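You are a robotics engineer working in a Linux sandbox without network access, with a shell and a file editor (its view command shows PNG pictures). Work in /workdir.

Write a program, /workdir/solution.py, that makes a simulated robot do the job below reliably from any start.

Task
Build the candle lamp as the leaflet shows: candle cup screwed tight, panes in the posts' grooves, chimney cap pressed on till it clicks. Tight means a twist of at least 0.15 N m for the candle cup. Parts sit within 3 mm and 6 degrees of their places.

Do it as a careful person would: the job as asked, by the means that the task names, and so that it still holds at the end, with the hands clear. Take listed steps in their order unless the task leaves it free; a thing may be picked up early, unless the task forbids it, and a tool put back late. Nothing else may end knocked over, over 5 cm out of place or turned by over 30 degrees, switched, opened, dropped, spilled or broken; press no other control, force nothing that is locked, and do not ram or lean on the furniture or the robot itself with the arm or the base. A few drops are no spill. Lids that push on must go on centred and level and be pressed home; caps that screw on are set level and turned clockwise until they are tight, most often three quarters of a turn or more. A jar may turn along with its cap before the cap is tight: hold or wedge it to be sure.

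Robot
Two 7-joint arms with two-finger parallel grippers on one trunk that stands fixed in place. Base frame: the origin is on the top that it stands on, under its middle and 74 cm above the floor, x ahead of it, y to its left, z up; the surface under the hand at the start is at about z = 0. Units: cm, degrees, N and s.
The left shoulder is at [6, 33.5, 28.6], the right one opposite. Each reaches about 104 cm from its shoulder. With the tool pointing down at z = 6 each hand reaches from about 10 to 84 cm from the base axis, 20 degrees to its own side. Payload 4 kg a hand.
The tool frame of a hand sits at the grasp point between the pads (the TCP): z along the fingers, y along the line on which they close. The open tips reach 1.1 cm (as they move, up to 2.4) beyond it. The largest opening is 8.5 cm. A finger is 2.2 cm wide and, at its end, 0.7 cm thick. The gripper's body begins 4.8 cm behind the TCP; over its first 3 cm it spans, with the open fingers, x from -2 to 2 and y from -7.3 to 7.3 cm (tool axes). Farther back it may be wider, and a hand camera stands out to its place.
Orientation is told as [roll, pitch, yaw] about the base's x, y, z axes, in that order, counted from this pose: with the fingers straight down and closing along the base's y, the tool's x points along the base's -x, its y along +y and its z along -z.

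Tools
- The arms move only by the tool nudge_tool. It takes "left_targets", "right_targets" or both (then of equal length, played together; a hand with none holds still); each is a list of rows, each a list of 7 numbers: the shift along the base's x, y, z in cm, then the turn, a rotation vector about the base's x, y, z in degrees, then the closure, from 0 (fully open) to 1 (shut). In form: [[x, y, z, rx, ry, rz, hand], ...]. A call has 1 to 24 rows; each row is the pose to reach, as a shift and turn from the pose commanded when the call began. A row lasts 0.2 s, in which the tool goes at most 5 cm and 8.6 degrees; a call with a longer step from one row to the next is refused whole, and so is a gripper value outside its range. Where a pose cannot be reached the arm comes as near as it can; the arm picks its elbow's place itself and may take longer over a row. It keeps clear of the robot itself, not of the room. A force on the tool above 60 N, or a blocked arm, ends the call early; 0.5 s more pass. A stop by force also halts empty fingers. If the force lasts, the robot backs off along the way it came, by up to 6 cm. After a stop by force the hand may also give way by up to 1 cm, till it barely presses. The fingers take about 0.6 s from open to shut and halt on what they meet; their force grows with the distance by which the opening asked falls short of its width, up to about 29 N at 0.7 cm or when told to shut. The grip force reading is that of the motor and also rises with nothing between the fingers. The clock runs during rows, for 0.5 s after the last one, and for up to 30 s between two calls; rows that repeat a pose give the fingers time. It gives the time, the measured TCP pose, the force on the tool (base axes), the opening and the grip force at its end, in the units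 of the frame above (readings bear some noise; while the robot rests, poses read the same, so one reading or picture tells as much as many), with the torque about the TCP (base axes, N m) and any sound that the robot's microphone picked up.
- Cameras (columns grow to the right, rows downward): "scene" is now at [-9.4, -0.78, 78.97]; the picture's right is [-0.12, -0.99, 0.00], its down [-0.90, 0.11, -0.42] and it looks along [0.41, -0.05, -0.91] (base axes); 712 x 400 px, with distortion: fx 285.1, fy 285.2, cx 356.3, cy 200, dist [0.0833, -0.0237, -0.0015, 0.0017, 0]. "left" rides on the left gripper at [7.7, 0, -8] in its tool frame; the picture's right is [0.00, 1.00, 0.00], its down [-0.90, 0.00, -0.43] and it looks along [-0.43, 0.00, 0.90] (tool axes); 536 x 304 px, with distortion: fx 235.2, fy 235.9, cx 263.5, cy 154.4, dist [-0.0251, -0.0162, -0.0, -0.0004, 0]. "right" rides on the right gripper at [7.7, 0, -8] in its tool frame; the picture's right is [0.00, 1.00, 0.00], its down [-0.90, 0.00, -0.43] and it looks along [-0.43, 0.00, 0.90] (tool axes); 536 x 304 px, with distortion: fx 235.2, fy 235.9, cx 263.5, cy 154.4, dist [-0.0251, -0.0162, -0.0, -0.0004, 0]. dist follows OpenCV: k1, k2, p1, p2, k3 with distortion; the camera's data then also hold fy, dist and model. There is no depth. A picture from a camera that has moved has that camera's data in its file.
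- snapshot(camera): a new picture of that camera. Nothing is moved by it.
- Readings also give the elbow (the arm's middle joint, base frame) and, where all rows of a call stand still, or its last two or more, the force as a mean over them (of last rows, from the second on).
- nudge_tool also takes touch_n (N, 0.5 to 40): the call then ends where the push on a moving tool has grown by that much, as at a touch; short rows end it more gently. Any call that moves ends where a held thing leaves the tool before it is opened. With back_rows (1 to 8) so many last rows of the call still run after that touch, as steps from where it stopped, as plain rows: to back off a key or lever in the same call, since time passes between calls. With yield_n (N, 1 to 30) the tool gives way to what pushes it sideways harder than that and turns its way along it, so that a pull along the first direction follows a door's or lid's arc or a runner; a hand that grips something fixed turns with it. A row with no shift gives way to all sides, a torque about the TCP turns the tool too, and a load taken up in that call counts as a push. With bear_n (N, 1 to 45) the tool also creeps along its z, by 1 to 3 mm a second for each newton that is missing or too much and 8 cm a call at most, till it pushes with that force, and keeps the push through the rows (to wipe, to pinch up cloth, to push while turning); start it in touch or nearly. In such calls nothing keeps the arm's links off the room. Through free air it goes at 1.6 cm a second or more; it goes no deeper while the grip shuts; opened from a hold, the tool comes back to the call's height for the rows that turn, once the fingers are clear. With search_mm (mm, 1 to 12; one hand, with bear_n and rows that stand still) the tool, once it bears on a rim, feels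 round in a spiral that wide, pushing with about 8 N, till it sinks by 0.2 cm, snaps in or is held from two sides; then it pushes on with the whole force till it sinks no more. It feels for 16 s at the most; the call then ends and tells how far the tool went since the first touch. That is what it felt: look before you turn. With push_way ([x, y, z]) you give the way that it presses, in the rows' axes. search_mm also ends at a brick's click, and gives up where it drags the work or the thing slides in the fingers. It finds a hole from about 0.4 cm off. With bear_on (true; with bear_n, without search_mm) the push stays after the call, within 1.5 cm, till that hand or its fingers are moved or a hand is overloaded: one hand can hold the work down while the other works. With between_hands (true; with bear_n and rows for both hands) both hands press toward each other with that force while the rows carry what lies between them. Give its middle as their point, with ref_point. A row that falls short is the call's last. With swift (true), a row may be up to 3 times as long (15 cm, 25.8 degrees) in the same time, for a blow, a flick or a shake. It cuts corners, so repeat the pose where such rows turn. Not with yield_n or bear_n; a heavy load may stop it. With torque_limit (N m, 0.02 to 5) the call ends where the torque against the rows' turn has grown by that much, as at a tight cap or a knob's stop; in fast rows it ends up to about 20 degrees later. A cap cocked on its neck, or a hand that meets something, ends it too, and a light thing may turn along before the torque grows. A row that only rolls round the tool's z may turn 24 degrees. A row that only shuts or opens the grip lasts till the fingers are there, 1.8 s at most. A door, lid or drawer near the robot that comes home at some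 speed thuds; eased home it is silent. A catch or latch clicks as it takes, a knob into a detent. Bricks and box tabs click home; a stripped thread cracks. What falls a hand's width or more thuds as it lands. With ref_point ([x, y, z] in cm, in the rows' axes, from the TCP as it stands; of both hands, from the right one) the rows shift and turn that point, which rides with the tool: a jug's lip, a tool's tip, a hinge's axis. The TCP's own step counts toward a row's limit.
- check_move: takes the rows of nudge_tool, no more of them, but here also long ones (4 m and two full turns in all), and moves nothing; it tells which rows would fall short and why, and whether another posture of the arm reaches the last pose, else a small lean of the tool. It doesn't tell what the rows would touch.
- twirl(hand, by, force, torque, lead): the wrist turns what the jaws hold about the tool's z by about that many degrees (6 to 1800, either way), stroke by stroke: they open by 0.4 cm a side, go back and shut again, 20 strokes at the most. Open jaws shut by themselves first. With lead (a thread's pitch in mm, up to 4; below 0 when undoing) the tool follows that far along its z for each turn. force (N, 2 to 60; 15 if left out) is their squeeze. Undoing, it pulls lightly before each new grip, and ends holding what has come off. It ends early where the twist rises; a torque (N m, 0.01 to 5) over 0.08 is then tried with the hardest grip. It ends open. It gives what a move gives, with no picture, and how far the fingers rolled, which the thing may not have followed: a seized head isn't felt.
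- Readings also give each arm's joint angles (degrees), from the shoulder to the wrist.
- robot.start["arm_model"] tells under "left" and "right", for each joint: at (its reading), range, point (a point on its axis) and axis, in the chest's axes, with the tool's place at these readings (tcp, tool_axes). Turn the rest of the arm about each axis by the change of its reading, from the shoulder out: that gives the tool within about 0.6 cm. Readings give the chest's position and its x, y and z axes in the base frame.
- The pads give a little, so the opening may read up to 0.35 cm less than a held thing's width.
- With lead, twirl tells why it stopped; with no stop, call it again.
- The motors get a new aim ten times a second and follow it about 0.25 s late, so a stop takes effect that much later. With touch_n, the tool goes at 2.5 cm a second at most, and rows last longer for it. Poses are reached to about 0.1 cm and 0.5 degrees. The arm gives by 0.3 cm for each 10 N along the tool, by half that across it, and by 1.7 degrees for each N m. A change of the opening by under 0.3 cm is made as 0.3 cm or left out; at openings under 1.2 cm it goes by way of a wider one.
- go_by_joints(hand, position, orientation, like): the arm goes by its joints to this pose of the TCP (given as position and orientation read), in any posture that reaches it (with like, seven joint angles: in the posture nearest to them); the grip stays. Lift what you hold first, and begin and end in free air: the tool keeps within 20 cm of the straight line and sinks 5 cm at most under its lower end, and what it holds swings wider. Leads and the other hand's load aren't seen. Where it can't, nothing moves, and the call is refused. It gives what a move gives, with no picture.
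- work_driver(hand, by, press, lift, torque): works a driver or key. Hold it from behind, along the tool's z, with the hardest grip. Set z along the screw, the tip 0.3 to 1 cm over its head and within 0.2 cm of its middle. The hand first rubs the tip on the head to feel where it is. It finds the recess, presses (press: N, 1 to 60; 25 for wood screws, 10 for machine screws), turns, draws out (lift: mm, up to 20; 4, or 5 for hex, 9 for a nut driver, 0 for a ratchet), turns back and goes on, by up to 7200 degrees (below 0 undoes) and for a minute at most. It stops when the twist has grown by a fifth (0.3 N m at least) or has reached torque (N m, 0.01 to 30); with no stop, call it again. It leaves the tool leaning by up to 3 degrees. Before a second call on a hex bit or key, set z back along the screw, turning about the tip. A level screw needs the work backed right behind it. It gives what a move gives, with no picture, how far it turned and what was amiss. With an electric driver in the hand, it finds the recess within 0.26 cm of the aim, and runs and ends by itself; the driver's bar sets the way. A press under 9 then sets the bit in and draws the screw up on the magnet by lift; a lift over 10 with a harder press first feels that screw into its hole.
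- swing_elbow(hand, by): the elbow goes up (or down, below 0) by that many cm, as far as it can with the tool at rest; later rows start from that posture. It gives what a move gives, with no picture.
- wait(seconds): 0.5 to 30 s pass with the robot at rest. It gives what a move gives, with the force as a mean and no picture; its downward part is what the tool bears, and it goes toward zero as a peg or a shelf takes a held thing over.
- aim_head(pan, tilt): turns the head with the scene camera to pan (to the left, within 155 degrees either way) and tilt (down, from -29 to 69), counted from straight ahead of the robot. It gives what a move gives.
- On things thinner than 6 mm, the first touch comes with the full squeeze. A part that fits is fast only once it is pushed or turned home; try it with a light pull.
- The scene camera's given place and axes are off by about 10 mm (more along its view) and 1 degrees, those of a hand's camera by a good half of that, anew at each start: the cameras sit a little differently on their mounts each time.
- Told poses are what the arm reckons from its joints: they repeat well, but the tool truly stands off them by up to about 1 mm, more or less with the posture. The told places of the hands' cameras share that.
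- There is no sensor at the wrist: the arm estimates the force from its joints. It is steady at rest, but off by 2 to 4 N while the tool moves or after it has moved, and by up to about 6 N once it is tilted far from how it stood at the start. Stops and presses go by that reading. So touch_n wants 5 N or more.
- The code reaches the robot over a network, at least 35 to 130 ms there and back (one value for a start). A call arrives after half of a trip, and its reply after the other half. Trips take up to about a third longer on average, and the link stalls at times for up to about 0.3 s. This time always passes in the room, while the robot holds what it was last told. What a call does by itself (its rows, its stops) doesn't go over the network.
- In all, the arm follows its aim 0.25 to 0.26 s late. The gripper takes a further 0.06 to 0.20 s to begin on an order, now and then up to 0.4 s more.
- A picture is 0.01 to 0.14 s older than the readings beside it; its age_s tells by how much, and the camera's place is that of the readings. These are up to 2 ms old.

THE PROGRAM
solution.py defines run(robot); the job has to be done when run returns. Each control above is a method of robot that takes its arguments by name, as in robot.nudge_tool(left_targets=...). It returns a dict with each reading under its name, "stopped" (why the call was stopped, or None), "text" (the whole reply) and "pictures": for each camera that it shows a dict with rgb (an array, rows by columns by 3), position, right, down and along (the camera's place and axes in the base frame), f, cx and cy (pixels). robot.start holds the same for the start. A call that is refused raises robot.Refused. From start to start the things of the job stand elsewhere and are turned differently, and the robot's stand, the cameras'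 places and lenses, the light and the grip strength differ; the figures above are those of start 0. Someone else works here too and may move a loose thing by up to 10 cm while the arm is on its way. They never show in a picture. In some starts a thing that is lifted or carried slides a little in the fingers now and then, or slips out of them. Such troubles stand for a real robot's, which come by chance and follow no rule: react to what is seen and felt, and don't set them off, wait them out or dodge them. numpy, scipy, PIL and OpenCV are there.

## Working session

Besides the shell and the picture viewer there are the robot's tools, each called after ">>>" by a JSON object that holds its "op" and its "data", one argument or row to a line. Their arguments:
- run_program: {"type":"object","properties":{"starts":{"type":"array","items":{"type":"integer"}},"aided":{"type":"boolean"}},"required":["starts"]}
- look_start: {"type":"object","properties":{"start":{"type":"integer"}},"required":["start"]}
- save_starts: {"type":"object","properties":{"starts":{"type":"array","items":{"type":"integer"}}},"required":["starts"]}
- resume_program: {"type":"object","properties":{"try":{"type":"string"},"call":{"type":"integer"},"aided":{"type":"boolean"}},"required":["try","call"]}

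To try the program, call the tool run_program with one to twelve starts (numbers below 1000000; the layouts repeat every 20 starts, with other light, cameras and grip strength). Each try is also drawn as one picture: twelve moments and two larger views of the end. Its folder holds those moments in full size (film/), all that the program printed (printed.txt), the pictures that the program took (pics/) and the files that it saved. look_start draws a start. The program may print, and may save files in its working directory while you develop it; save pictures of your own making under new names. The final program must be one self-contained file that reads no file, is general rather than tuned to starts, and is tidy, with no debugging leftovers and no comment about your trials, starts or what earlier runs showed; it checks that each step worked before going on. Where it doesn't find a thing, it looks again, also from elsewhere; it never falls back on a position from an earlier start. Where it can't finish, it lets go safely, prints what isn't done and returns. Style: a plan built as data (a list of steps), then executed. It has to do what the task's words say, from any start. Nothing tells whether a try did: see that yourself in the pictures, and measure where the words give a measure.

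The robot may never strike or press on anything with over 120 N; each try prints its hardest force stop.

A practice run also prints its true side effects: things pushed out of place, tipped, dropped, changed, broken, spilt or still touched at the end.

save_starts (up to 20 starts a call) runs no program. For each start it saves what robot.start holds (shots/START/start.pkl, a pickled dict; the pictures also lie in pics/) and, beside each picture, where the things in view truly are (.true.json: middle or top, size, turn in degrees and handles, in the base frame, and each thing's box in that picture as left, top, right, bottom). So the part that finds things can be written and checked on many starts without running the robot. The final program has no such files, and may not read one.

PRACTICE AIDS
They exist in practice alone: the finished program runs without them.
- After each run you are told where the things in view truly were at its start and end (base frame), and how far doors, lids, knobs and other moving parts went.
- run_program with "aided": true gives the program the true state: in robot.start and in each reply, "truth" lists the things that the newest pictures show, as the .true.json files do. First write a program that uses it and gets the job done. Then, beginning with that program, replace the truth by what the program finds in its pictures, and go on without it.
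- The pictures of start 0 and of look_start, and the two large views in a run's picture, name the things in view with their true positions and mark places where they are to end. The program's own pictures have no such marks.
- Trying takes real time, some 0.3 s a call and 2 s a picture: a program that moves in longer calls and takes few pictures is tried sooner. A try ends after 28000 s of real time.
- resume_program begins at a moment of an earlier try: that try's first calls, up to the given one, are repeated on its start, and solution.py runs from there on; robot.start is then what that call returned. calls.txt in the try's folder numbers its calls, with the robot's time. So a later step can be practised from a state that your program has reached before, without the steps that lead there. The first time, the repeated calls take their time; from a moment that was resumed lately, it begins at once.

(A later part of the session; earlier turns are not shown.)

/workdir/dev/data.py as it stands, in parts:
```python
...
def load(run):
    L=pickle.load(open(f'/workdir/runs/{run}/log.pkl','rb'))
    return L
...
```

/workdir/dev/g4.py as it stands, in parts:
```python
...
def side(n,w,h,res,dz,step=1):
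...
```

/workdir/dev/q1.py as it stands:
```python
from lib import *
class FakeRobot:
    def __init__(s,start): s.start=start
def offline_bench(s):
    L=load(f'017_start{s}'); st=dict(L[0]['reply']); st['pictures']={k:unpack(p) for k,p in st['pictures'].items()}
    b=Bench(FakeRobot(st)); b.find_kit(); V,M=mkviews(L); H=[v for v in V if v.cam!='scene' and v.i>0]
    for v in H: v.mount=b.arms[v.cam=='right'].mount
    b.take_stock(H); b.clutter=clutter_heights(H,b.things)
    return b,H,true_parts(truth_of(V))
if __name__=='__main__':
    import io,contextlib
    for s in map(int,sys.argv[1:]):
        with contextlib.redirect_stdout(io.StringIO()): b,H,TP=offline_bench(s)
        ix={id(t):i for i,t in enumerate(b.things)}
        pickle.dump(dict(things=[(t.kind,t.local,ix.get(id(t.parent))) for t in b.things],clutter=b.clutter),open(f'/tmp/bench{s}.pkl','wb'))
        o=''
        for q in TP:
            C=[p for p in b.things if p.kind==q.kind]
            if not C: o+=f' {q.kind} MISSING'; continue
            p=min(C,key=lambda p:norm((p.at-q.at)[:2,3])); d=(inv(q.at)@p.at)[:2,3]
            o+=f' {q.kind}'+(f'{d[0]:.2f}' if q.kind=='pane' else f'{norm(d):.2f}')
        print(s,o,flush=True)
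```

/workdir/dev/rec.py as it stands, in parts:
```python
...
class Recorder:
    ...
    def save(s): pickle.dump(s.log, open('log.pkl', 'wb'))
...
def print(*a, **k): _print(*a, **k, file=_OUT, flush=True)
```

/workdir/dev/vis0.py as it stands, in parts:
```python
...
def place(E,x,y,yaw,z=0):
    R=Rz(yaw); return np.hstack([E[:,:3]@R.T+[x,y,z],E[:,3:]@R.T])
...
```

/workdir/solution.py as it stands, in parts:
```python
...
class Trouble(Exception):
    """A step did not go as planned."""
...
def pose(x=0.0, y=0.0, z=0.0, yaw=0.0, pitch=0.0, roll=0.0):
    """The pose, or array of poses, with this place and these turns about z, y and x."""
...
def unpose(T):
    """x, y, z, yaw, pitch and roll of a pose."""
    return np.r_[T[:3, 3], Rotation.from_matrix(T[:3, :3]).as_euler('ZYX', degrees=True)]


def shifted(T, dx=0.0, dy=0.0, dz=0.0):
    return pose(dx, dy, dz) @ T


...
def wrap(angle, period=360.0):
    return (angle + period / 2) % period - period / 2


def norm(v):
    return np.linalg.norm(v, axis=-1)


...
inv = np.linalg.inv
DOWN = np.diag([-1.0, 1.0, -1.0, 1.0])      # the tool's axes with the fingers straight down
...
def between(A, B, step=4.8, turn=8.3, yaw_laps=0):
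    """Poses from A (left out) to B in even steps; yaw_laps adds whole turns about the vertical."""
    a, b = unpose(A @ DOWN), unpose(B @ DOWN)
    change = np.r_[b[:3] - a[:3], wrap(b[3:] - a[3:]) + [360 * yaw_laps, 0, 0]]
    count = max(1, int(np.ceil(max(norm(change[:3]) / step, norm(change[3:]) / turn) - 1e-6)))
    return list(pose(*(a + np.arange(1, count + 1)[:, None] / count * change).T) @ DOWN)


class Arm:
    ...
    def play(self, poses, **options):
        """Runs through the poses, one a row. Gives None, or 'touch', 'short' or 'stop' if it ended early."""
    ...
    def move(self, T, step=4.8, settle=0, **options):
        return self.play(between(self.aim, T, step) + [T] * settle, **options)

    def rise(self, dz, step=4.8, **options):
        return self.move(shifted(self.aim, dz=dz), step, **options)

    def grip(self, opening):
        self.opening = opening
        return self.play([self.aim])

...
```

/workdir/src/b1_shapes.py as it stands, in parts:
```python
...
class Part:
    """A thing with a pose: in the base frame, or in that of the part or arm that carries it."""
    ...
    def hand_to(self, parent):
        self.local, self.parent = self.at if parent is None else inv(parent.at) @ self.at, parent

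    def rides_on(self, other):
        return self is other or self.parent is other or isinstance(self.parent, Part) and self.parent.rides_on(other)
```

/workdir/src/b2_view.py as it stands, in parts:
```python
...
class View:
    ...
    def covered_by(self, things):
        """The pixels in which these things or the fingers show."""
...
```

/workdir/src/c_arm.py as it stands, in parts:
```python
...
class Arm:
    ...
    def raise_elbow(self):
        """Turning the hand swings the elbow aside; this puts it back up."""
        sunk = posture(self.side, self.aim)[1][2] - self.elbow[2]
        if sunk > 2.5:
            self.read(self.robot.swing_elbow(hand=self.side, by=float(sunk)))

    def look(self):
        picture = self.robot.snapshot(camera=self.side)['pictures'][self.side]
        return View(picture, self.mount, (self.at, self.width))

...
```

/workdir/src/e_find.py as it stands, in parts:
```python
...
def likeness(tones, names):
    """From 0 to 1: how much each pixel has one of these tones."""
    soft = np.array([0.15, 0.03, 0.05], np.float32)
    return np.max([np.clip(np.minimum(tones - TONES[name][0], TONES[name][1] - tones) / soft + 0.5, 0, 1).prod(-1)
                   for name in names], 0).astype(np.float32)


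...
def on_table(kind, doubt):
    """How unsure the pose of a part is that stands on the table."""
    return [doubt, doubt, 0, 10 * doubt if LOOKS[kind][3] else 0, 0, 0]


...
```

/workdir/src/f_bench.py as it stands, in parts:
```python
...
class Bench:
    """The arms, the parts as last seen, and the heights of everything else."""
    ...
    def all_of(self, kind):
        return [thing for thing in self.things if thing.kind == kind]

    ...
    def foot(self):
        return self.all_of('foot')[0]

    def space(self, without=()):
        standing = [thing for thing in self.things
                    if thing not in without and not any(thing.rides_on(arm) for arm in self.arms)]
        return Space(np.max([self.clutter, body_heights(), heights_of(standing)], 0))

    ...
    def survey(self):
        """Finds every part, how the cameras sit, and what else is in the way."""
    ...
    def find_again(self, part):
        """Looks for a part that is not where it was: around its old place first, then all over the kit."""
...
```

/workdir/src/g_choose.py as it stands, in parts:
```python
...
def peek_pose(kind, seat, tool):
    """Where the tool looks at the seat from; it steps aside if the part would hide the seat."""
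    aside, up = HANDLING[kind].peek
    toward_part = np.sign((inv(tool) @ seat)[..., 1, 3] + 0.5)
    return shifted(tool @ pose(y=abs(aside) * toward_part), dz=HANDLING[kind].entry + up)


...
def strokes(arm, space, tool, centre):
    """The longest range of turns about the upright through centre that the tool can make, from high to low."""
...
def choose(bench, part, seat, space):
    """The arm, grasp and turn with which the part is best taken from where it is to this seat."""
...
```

```bash
cd /workdir; cat > src/h_skills.py <<'E'


# ---------------------------------------------------------------- taking and placing

class Retry(Exception):
    """The part or the lamp was not as expected; the step starts over."""


def root_of(part):
    return root_of(part.parent) if isinstance(part.parent, Part) else part


def tone_share(view, part, things):
    """How much of the part's picture has its own tones."""
    names = LOOKS[part.kind][0] + ['rack', 'wood'] * (part.kind == 'foot')
    mask = view.covered_by([part]) & ~view.covered_by([])
    return float(likeness(view.tones, names)[mask].mean()) if mask.any() else 0.0


def still_there(bench, view, part, doubt=0.35):
    """Refines the pose of a part that stands on the table. False if the view does not show it there."""
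    old = part.local
    share = fit([view], bench.things, {part: on_table(part.kind, doubt)})
    tones = tone_share(view, part, bench.things)
    print('   sight', part.kind, round(share,2), round(tones,2), unpose(inv(old)@part.local)[[0,1,3]]) #DEV
    if share < 0.3 or tones < 0.25:
        part.local = old
        return False
    return True


def take(bench, part, choice):
    """Looks at the part from close by, grips it and lifts it free."""
    arm, how, root = choice.arm, HANDLING[part.kind], root_of(part)
    arm.opening = how.width + how.room
    bench.go(arm, part.at @ choice.grasp @ BACK)
    view = arm.look()
    if not still_there(bench, view, root):
        arm.rise(6)
        bench.find_again(root)
        raise Retry
    if part.kind == 'post':
        fit([view], bench.things, {part: [0.05, 0.05, 0, 1, 0, 0]}, search=False)
    tool = part.at @ choice.grasp
    arm.move(tool, step=1.0, settle=1, touch_n=12)
    if norm(arm.at[:3, 3] - tool[:3, 3]) < 0.3:
        arm.grip(0.0)
    print('   grip', arm.width, unpose(inv(tool)@arm.at)) #DEV
    if abs(arm.width - how.width) > 0.25 + 0.03 * how.width * (how.width > 1):
        arm.grip(how.width + how.room)
        arm.move(tool @ BACK)
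        raise Retry
    pinch = Part('pinch', np.eye(4), arm)
    part.hand_to(pinch)
    part.local = pose(y=inv(choice.grasp)[1, 3] - part.local[1, 3]) @ part.local
    arm.held = part
    arm.rise(3.0, step=1.0)


def check_grip(bench, arm, view):
    """Measures how the part sits in the fingers."""
    part = arm.held
    old = part.parent.local #DEV
    share = fit([view], bench.things, {part.parent: [0.12, 0.03, 0.12, 0.6, 1.0, 0.3]})
    print('   in hand', part.kind, round(share,2), unpose(inv(old)@part.parent.local)) #DEV


def feel_in(arm, tool, how, pokes):
    """Lowers the held part at, and then around, the tool pose that should seat it. True once it is down."""
    grid = np.stack(np.meshgrid(*[np.arange(-0.5, 0.51, 0.02)] * 2), -1).reshape(-1, 2)
    chance = (1 + (norm(grid) / 0.12) ** 2) ** -2
    catch = how.entry - (1.45 if how.entry > 5 else 0.35)
    for _ in range(pokes):
        caught = cv2.GaussianBlur(chance.reshape(51, 51), (0, 0), 2.5)
        dx, dy = grid[caught.argmax()]
        over = shifted(tool, dx, dy, how.entry + 0.35)
        arm.play(between(arm.aim, shifted(arm.aim, dz=max(0.0, over[2, 3] - arm.aim[2, 3]))) + [over] * 0)
        arm.move(over, step=2.5, settle=1)
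        heights = np.r_[np.arange(how.entry + 0.1, catch - 0.3, -0.25), np.arange(catch - 0.5, 0.6, -0.7), 0.45, 0.2, -0.05, -0.3]
        heights = np.minimum.accumulate(heights)
        arm.play([shifted(tool, dx, dy, dz) for dz in heights], touch_n=9)
        print('   poke', np.array([dx,dy]), (arm.at-tool)[:3,3], arm.force) #DEV
        if arm.at[2, 3] - tool[2, 3] < catch:
            for push in (14, 20):
                if arm.at[2, 3] - tool[2, 3] > 0.2:
                    arm.move(shifted(tool, dx, dy, -0.5), step=0.4, touch_n=push)
                    print('   push', (arm.at-tool)[:3,3], arm.force) #DEV
            return arm.at[2, 3] - tool[2, 3] < 0.3
        chance *= 1 - 0.9 * np.exp(-(norm(grid - (arm.at - tool)[:2, 3]) / 0.075) ** 4)
    return False


def put(bench, step, choice):
    """Carries the held part over its seat and feels it in."""
    arm, part, how = choice.arm, choice.arm.held, HANDLING[step.kind]
    base = bench.all_of(step.base)[0]

    def aim():
        seat = base.at @ step.seat
        return seat, seat @ choice.turn @ inv(inv(arm.at) @ part.at)

    for pokes in (3, 6, 12):
        bench.go(arm, peek_pose(step.kind, *aim()))
        view = arm.look()
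        if not still_there(bench, view, bench.foot):
            bench.find_again(bench.foot)
            continue
        if step.base in ('frame', 'roof'):
            old = base.local #DEV
            fit([view], bench.things, {base: [0.06, 0.06, 0, 0.5, 0, 0]}, search=False)
            print('   base', unpose(inv(old)@base.local)) #DEV
        check_grip(bench, arm, view)
        if step.press(arm, aim()[1], how, pokes):
            return
        arm.move(shifted(arm.aim, dz=aim()[1][2, 3] + how.entry + 0.5 - arm.aim[2, 3]), step=1.5)
    raise Trouble('it does not go in')


def let_go(bench, step, choice):
    """Opens the fingers, draws back, and checks that the part sits in its place."""
    arm, part = choice.arm, choice.arm.held
    base = bench.all_of(step.base)[0]
    arm.grip(HANDLING[step.kind].width + 1.2)
    arm.held, part.parent, part.local = None, base, step.seat @ choice.turn
    arm.move(arm.aim @ BACK, step=2.5)
    view = arm.look()
    fit([view], bench.things, {bench.foot: on_table('foot', 0.2)})
    seat = part.local
    share = fit([view], bench.things, {part: [0.15, 0.15, 0.15, 1.5 * (step.kind in ('post', 'frame', 'roof')), 1.5, 1.5]})
    off = unpose(inv(seat) @ part.local)
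    print('   placed', round(share,2), off) #DEV
    part.local = seat @ pose(off[0], off[1], 0, off[3]) if step.kind in ('frame', 'roof') else seat


def screw_in(arm, tool, how, pokes):
    return feel_in(arm, tool, how, pokes)


def screw_tight(bench, arm):
    """Turns the cup clockwise in strokes, bearing down so that the foot stays put, until it twice resists."""
    cup = arm.held
    centre, tool = bench.foot.at[:2, 3], shifted(arm.aim, dz=arm.at[2, 3] - arm.aim[2, 3])
    high, low = strokes(arm, bench.space([cup]), tool, centre)
    spare = max(0, high - low - 170) / 2
    high, low = high - spare, low + spare

    def sweep(first, last, dz=0.0):
        turns = np.linspace(first, last, 1 + max(1, int(np.ceil(abs(last - first) / 8.3))))[1:]
        return pose(*centre, dz, turns) @ pose(*-centre) @ tool

    angle, total, resisted = 0.0, 0.0, 0
    while resisted < 2:
        if total > 2200 or high - low < 25:
            raise Trouble('the cup does not get tight')
        arm.grip(3.7)
        arm.play(sweep(angle, high))
        arm.raise_elbow()
        arm.grip(0.0)
        ended = arm.play(sweep(high, low, -0.45), torque_limit=0.3)
        angle = high + wrap(unpose(arm.aim @ inv(tool))[3] - high + 90) - 90
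        total += high - angle
        resisted = 0 if ended != 'stop' else resisted + 1 if high - angle < 40 else 1
        print('   stroke', high, round(angle), ended, round(total), arm.force, arm.width, (arm.at-tool)[2,3].round(2)) #DEV


def snap_on(arm, tool, how, pokes):
    """Presses the cap over the chimney."""
    arm.move(shifted(tool, dz=how.entry + 0.35), step=2.5, settle=1)
    for push in (8, 12, 16, 20, 25, 30):
        arm.move(shifted(tool, dz=-0.9), step=0.25, touch_n=push)
        print('   cap', push, (arm.at-tool)[:3,3], arm.force, arm.sounds) #DEV
        if 'snap' in ''.join(arm.sounds):
            return True
    return False


# ---------------------------------------------------------------- the plan

@dataclass
class Step:
    words: str
    kind: str                   # of the part
    base: str                   # the kind of part that it goes on
    seat: np.ndarray            # its place on that
    press: object = feel_in     # how it is brought home
    finish: object = None       # what is then done before letting go


PLAN = [
    Step('drip dish over the stud', 'dish', 'foot', pose(z=2.0)),
    Step('candle cup screwed tight', 'cup', 'foot', pose(z=2.5), finish=screw_tight),
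    Step('candle in the cup', 'candle', 'cup', pose(z=1.5)),
    *[Step('post %d in the foot' % (n + 1), 'post', 'foot', pose(*CORNERS[n], 0.9, 90 * n)) for n in range(4)],
    *[Step('pane %d in the grooves' % (n + 1), 'pane', 'foot', pose(yaw=90 * n) @ pose(0, -4.1, 2.0)) for n in range(4)],
    Step('top frame on the posts', 'frame', 'foot', pose(z=13.5)),
    Step('roof on the frame', 'roof', 'frame', pose(z=0.4)),
    Step('chimney cap clicked on', 'cap', 'roof', pose(z=5.6), press=snap_on),
]


def allot(bench, steps):
    """The part and the choice of grasp for the first of these steps, such that the like steps after it stay easy."""
    like = [step for step in steps if step.kind == steps[0].kind]
    loose = [part for part in bench.all_of(steps[0].kind) if not part.rides_on(bench.foot)]
    base = bench.all_of(steps[0].base)[0]
    spaces = [bench.space([part]) for part in loose]
    choices = [[choose(bench, part, base.at @ step.seat, space) for part, space in zip(loose, spaces)] for step in like]
    column = linear_sum_assignment([[choice.cost for choice in row] for row in choices])[1][0]
    return loose[column], choices[0][column]


def do_step(bench, steps):
    step = steps[0]
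    for _ in range(5):
        part, choice = allot(bench, steps)
        print(step.words, choice.arm.side, round(choice.cost,1), unpose(part.at@choice.grasp@DOWN), bench.robot.last['t']) #DEV
        bench.robot.tag = step.words #DEV
        try:
            take(bench, part, choice)
            put(bench, step, choice)
            if step.finish:
                step.finish(bench, choice.arm)
            return let_go(bench, step, choice)
        except Retry:
            pass
    raise Trouble('it failed again and again')


def run(robot):
    robot = Recorder(robot) #DEV
    bench = Bench(robot)
    done = 0
    try:
        bench.survey()
        for done in range(len(PLAN)):
            do_step(bench, PLAN[done:])
        print('The lamp is built.')
    except Trouble as trouble:
        print('Stopped: %s. Not done: %s.' % (trouble, '; '.join(step.words for step in PLAN[done:])))
    finally: robot.save() #DEV
E
cat > build.sh <<'E'
#!/bin/bash
# dev build (with recorder) or, with "final", the tidy one
cd /workdir/src
if [ "$1" = final ]; then cat $(ls *.py | sort) | grep -v '#DEV$' > ../solution.py
else cat $(ls *.py | sort) ../dev/rec.py ${1:+../dev/$1} > ../solution.py; fi
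python3 -m py_compile ../solution.py
E
chmod +x build.sh; cat > dev/q2.py <<'E'
from q1 import *
def cached(s):
    d=pickle.load(open(f'/tmp/bench{s}.pkl','rb')); L=load(f'017_start{s}'); b=Bench(FakeRobot(L[0]['reply']))
    b.things=[Part(k,l) for k,l,_ in d['things']]
    for t,(_,_,p) in zip(b.things,d['things']): t.parent=None if p is None else b.things[p]
    b.clutter=d['clutter']; return b
if __name__=='__main__':
  for s in map(int,sys.argv[1:]):
    b=cached(s); o=f'{s:2d}'; t=time.time()
    for i,st in enumerate(PLAN):
        part,c=allot(b,PLAN[i:]); base=b.all_of(st.base)[0]
        o+=f" {st.kind[:4]}:{c.arm.side[0]}{unpose(c.grasp@DOWN)[4]:+.0f}/{c.cost:.1f}"
        part.parent,part.local=base,st.seat@c.turn
        if st.kind=='cup': o+=str(tuple(map(int,strokes(c.arm,b.space([part]),part.at@c.grasp,part.at[:2,3]))))
    print(o,f'{time.time()-t:.0f}s',flush=True)
E
cd dev; python3 q2.py 0 1 2 3 4 5 & python3 q2.py 6 7 10 11 13 19; wait
```

```text
 6 dish:l+0/1.7 cup:l+0/0.9(240, -80) cand:l+0/1.8 post:l+0/0.0 post:l+0/0.0 post:l+0/0.0 post:l+0/0.7 pane:l+0/0.0 pane:l+0/0.3 pane:l+0/0.5 pane:l+0/0.0 fram:l+0/0.0 roof:r+0/0.0 cap:l+0/1.5 2s
 0 dish:l+0/5.9 cup:l+0/0.9(290, -30) cand:l+0/1.3 post:l+0/0.0 post:l+0/0.0 post:l+0/0.0 post:l+0/0.0 pane:l+0/0.1 pane:l+0/0.4 pane:l+0/0.0 pane:r+0/0.1 fram:l+0/0.0 roof:r+0/0.0 cap:r-24/3.2 2s
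 7 dish:l+0/1.7 cup:l-8/1.8(90, -200) cand:r-8/1.4 post:l+0/0.0 post:l+0/0.0 post:l+0/0.0 post:l+0/0.0 pane:l+0/0.6 pane:l+0/0.0 pane:l+0/0.0 pane:l+0/0.0 fram:l+0/0.0 roof:r+0/0.0 cap:r-8/1.8 2s
 1 dish:l+0/1.7 cup:l+16/4.7(0, 0) cand:l+0/0.6 post:l+0/0.0 post:l+0/0.0 post:l+0/0.0 post:l+0/0.0 pane:l+0/0.0 pane:l+0/0.2 pane:l+0/0.5 pane:l+0/0.0 fram:l+0/0.0 roof:l+0/0.2 cap:l-8/7.8 2s
10 dish:l+8/2.4 cup:r+0/2.0(300, -10) cand:r-8/16.6 post:l+16/1.6 post:r+0/0.0 post:l+8/0.9 post:l-8/1.5 pane:r+0/0.0 pane:r+0/0.2 pane:r+0/0.5 pane:r+0/0.9 fram:r-16/2.2 roof:r+0/0.0 cap:r+0/1.5 2s
 2 dish:r+0/2.4 cup:r-16/2.7(0, 0) cand:l+0/0.6 post:l+0/0.0 post:l+0/0.0 post:l+0/0.0 post:l+0/0.0 pane:r-32/6.1 pane:l+0/0.1 pane:l+0/0.4 pane:l+0/0.0 fram:l+0/0.0 roof:r+0/0.1 cap:r-16/5.1 2s
 3 dish:l+0/1.7 cup:l+0/0.9(230, -50) cand:r+0/0.6 post:l+0/0.0 post:l+0/0.0 post:l+0/0.0 post:l+0/0.0 pane:l+0/0.0 pane:l+0/0.5 pane:l+0/0.0 pane:l+0/0.0 fram:l+0/0.7 roof:l+0/0.0 cap:l+0/1.0 2s
11 dish:l+16/3.2 cup:l+16/2.7(0, 0) cand:r+0/0.9 post:r+0/0.0 post:r+0/0.0 post:r-8/0.8 post:r+0/0.0 pane:r+0/0.6 pane:r+0/0.0 pane:r+0/0.0 pane:r+0/0.0 fram:r+0/0.7 roof:r+0/0.0 cap:l+32/5.3 2s
 4 dish:r+0/1.9 cup:l+0/1.8(210, -100) cand:l+0/0.6 post:l+0/0.0 post:l+0/0.0 post:l+0/0.0 post:l+0/0.0 pane:l+0/0.1 pane:l+0/0.4 pane:l+0/0.5 pane:l+0/0.0 fram:l+0/0.0 roof:r+0/0.0 cap:r-8/7.3 2s
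13 dish:r-8/3.3 cup:r+0/2.1(140, -180) cand:r+0/1.2 post:r+0/0.0 post:r+0/0.0 post:r-8/0.8 post:l-8/1.5 pane:r+0/0.0 pane:r+0/0.3 pane:r+0/0.5 pane:r+0/0.0 fram:r+0/0.7 roof:r+0/0.0 cap:r-32/4.0 2s
 5 dish:r+0/2.1 cup:l+0/1.5(80, -240) cand:r+0/0.6 post:r+0/0.0 post:r+0/0.0 post:l+0/0.0 post:l+0/0.0 pane:l+0/0.0 pane:l+0/0.2 pane:l+0/0.5 pane:l+0/0.0 fram:l+0/0.0 roof:l+0/0.3 cap:r+0/1.0 1s
19 dish:l+0/4.3 cup:l+0/2.0(170, -150) cand:l+0/1.1 post:l-8/0.9 post:l+0/0.0 post:l+0/0.0 post:l+0/0.4 pane:l+0/0.2 pane:l+0/0.5 pane:l+0/0.2 pane:l-16/2.8 fram:r+24/2.4 roof:l+0/0.0 cap:l-32/4.4 2s
```

```bash
cd /workdir && ls src dev runs | head -100 && wc -l src/* && cat build.sh && cat src/a_geom.py src/b1_shapes.py
```

```text
dev:
arm2.py
base.py
cal.pkl
data.py
ex1.py
ex2.py
ex3.py
ex4.py
g1.py
g2.py
g3.py
g4.py
g5.py
hlp.py
kin.py
lay.py
lib.py
mont.py
p1.py
p10.py
p11.py
p12.py
p2.py
p3.py
p4.py
p5.py
p6.py
p7.py
p8.py
p9.py
q1.py
q2.py
rec.py
s1.py
t1.py
t2.py
t3.py
t4.py
t5.py
t6.py
t7.py
views1.pkl
vis0.py

runs:
002_start6
003_start6
004_start6
005_start1
006_start1
007_start3
008_start3
009_start3
010_start1
011_start1
012_start1
013_start1
014_start1
015_start1
016_start0
016_start10
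016_start19
017_start0
017_start1
017_start10
017_start11
017_start13
017_start19
017_start2
017_start3
017_start4
017_start5
017_start6
017_start7

src:
a_geom.py
b1_shapes.py
b2_view.py
c_arm.py
d_space.py
e_find.py
f_bench.py
g_choose.py
h_skills.py
   66 src/a_geom.py
  111 src/b1_shapes.py
  174 src/b2_view.py
  148 src/c_arm.py
  145 src/d_space.py
  170 src/e_find.py
  106 src/f_bench.py
   97 src/g_choose.py
  240 src/h_skills.py
 1257 total
#!/bin/bash
# dev build (with recorder) or, with "final", the tidy one
cd /workdir/src
if [ "$1" = final ]; then cat $(ls *.py | sort) | grep -v '#DEV$' > ../solution.py
else cat $(ls *.py | sort) ../dev/rec.py ${1:+../dev/$1} > ../solution.py; fi
python3 -m py_compile ../solution.py
"""Builds the candle lamp: dish, cup, candle, posts, panes, top frame, roof and chimney cap.

Lengths are in cm and angles in degrees. A pose is a 4 x 4 matrix in the robot's base frame.
"""
from dataclasses import dataclass
from functools import cached_property

import cv2
import numpy as np
from scipy.optimize import least_squares, linear_sum_assignment
from scipy.spatial.transform import Rotation


class Trouble(Exception):
    """A step did not go as planned."""


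# ---------------------------------------------------------------- poses

def pose(x=0.0, y=0.0, z=0.0, yaw=0.0, pitch=0.0, roll=0.0):
    """The pose, or array of poses, with this place and these turns about z, y and x."""
    x, y, z, yaw, pitch, roll = np.broadcast_arrays(x, y, z, yaw, pitch, roll)
    angles = np.stack([yaw, pitch, roll], -1).reshape(-1, 3)
    out = np.zeros(x.shape + (4, 4))
    out[..., :3, :3] = Rotation.from_euler('ZYX', angles, degrees=True).as_matrix().reshape(x.shape + (3, 3))
    out[..., :, 3] = np.stack([x, y, z, np.ones(x.shape)], -1)
    return out


def unpose(T):
    """x, y, z, yaw, pitch and roll of a pose."""
    return np.r_[T[:3, 3], Rotation.from_matrix(T[:3, :3]).as_euler('ZYX', degrees=True)]


def shifted(T, dx=0.0, dy=0.0, dz=0.0):
    return pose(dx, dy, dz) @ T


def carry(T, points):
    """Points given in the frame T (or in each of several), in the frame that T is given in."""
    return points @ np.swapaxes(T[..., :3, :3], -1, -2) + T[..., None, :3, 3]


def wrap(angle, period=360.0):
    return (angle + period / 2) % period - period / 2


def norm(v):
    return np.linalg.norm(v, axis=-1)


def unit(v):
    return v / np.maximum(norm(v), 1e-9)[..., None]


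def turn_between(A, B):
    return Rotation.from_matrix(B[:3, :3] @ A[:3, :3].T).as_rotvec(degrees=True)


def tilt_of(T):
    return np.degrees(np.arccos(np.clip(T[2, 2], -1, 1)))


inv = np.linalg.inv
DOWN = np.diag([-1.0, 1.0, -1.0, 1.0])      # the tool's axes with the fingers straight down



# ---------------------------------------------------------------- the parts' shapes

UP = np.array([0.0, 0.0, 1.0])


def ring(width, depth, z, corner=0.0, at=(0.0, 0.0)):
    """The outline of a rectangle with round corners, anticlockwise."""
    count = 1 if corner == 0 else 8 if 2 * corner > width - 1e-6 else 3
    angle = (np.arange(4 * count) + 0.5) * np.pi / 2 / count
    way = np.c_[np.cos(angle), np.sin(angle)]
    xy = np.sign(way) * [width / 2 - corner, depth / 2 - corner] + way * corner / np.cos(np.pi / 4 / count)
    return np.c_[xy + at, np.full(len(xy), z)]


def circle(diameter, z):
    return ring(diameter, diameter, z, diameter / 2)


class Shape:
    """Convex solids, which hide things, and points on their edges, which are looked for in pictures."""

    def __init__(self, spacing=0.4):
        self.spacing, self.solids, self.corners = spacing, [], []
        self.edges = np.zeros((0, 14))      # point, direction, two face normals, outline only, bright side

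    def edge(self, a, b, face, other_face, outline=False, bright=0):
        count = max(1, round(norm(b - a) / self.spacing))
        points = a + (b - a) * (np.arange(count)[:, None] + 0.5) / count
        rest = np.r_[unit(b - a), face, other_face, outline, bright]
        self.edges = np.vstack([self.edges, np.c_[points, np.tile(rest, (count, 1))]])
        return self

    def solid(self, low, high, edges='low high side', bright=0, hollow=False):
        """The solid between two outlines; bright is 1 if its top is brighter than what is next to it."""
        sides = unit(np.cross(np.roll(low, -1, 0) - low, high - low))
        normals = np.vstack([sides, UP, -UP])
        if not hollow:
            self.solids.append(np.c_[normals, (normals * np.vstack([low, high[0], low[0]])).sum(1)])
        self.corners.append(np.vstack([low, high]))
        for i, side in enumerate(sides):
            after = (i + 1) % len(low)
            if 'low' in edges:
                self.edge(low[i], low[after], side, -UP)
            if 'high' in edges:
                self.edge(high[i], high[after], side, UP, bright=bright)
            if 'side' in edges:
                self.edge(low[i], high[i], side, sides[i - 1], outline=len(low) > 4)
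        return self

    def block(self, width, depth, low, high, corner=0.0, at=(0.0, 0.0), **options):
        return self.solid(ring(width, depth, low, corner, at), ring(width, depth, high, corner, at), **options)

    def cylinder(self, diameter, low, high, **options):
        return self.solid(circle(diameter, low), circle(diameter, high), **options)

    def hole(self, outline, bright=-1):
        for a, b in zip(outline, np.roll(outline, -1, 0)):
            self.edge(a, b, UP, UP, bright=bright)
        return self


CORNERS = 4.1 * np.array([(-1, -1), (1, -1), (1, 1), (-1, 1)])      # a post at the n-th is turned by n quarters
RACKED = {'post rack': ('post', pose([-7.5, -2.5, 2.5, 7.5], [-2, 2, -2, 2], 1.3)),
          'pane rack': ('pane', pose([-7.5, -2.5, 2.5, 7.5], 0, 1.2, 90))}


def make_shapes():
    foot = Shape().block(11.4, 11.4, 0, 2.0, 0.5, edges='high', bright=1).cylinder(0.6, 2.0, 3.3, edges='')
    frame = Shape().block(11.4, 11.4, 0, 1.2, 0.5, edges='high', bright=1).hole(ring(5.2, 5.2, 1.2))
    for corner in CORNERS:
        foot.hole(ring(1, 1, 2.0, at=corner))
        frame.hole(ring(1.12, 1.12, 1.2, at=corner))
    post = Shape().block(1.8, 1.8, 1.1, 12.6, bright=1)
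    post.block(0.9, 0.9, 0, 1.1, edges='low side').block(0.9, 0.9, 12.6, 13.7, edges='high side', bright=1)
    for out in np.eye(3)[:2]:
        for side in (-1, 1):
            lip = 0.9 * out + 0.21 * side * np.cross(UP, out)
            post.edge(lip + 1.1 * UP, lip + 12.6 * UP, out, out, bright=-side)
    roof = Shape().block(12.4, 12.4, 0.8, 1.12, edges='high').cylinder(2.98, 3.7, 6.6, edges='high side')
    roof.solid(ring(12.4, 12.4, 1.12), ring(3.4, 3.4, 3.7), edges='side high')
    cap = Shape().cylinder(3.4, 0, 1.2, edges='low side').cylinder(4.38, 1.2, 1.3, edges='high')
    cap.solid(circle(4.38, 1.3), circle(0.6, 2.15), edges='side')
    dish = Shape().solid(circle(4.35, 0), circle(4.5, 0.9), edges='low high', hollow=True)
    dish.cylinder(4.3, 0, 0.2, edges='').hole(circle(4.14, 0.9), 0).hole(circle(0.72, 0.2)[::2], 0)
    cup = Shape().cylinder(1.6, 0, 1.6, edges='low side').cylinder(2.7, 1.6, 3.0).hole(circle(2.07, 3.0))
    return {'foot': foot, 'frame': frame, 'post': post, 'roof': roof, 'cap': cap, 'dish': dish, 'cup': cup,
            'candle': Shape().cylinder(2.0, 0, 4.95), 'pane': Shape().block(7.1, 0.3, 0, 11.3),
            'post rack': Shape(0.6).block(19, 7.5, 0, 2.4, 0.5, edges='low high'),
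            'pane rack': Shape(0.6).block(20, 9, 0, 2.8, 0.5, edges='low high')}


SHAPES = make_shapes()


class Part:
    """A thing with a pose: in the base frame, or in that of the part or arm that carries it."""

    def __init__(self, kind, local, parent=None, shape=None):
        self.kind, self.shape, self.local, self.parent = kind, SHAPES.get(kind, shape), local, parent

    @property
    def at(self):
        return self.local if self.parent is None else self.parent.at @ self.local

    def hand_to(self, parent):
        self.local, self.parent = self.at if parent is None else inv(parent.at) @ self.at, parent

    def rides_on(self, other):
        return self is other or self.parent is other or isinstance(self.parent, Part) and self.parent.rides_on(other)
```

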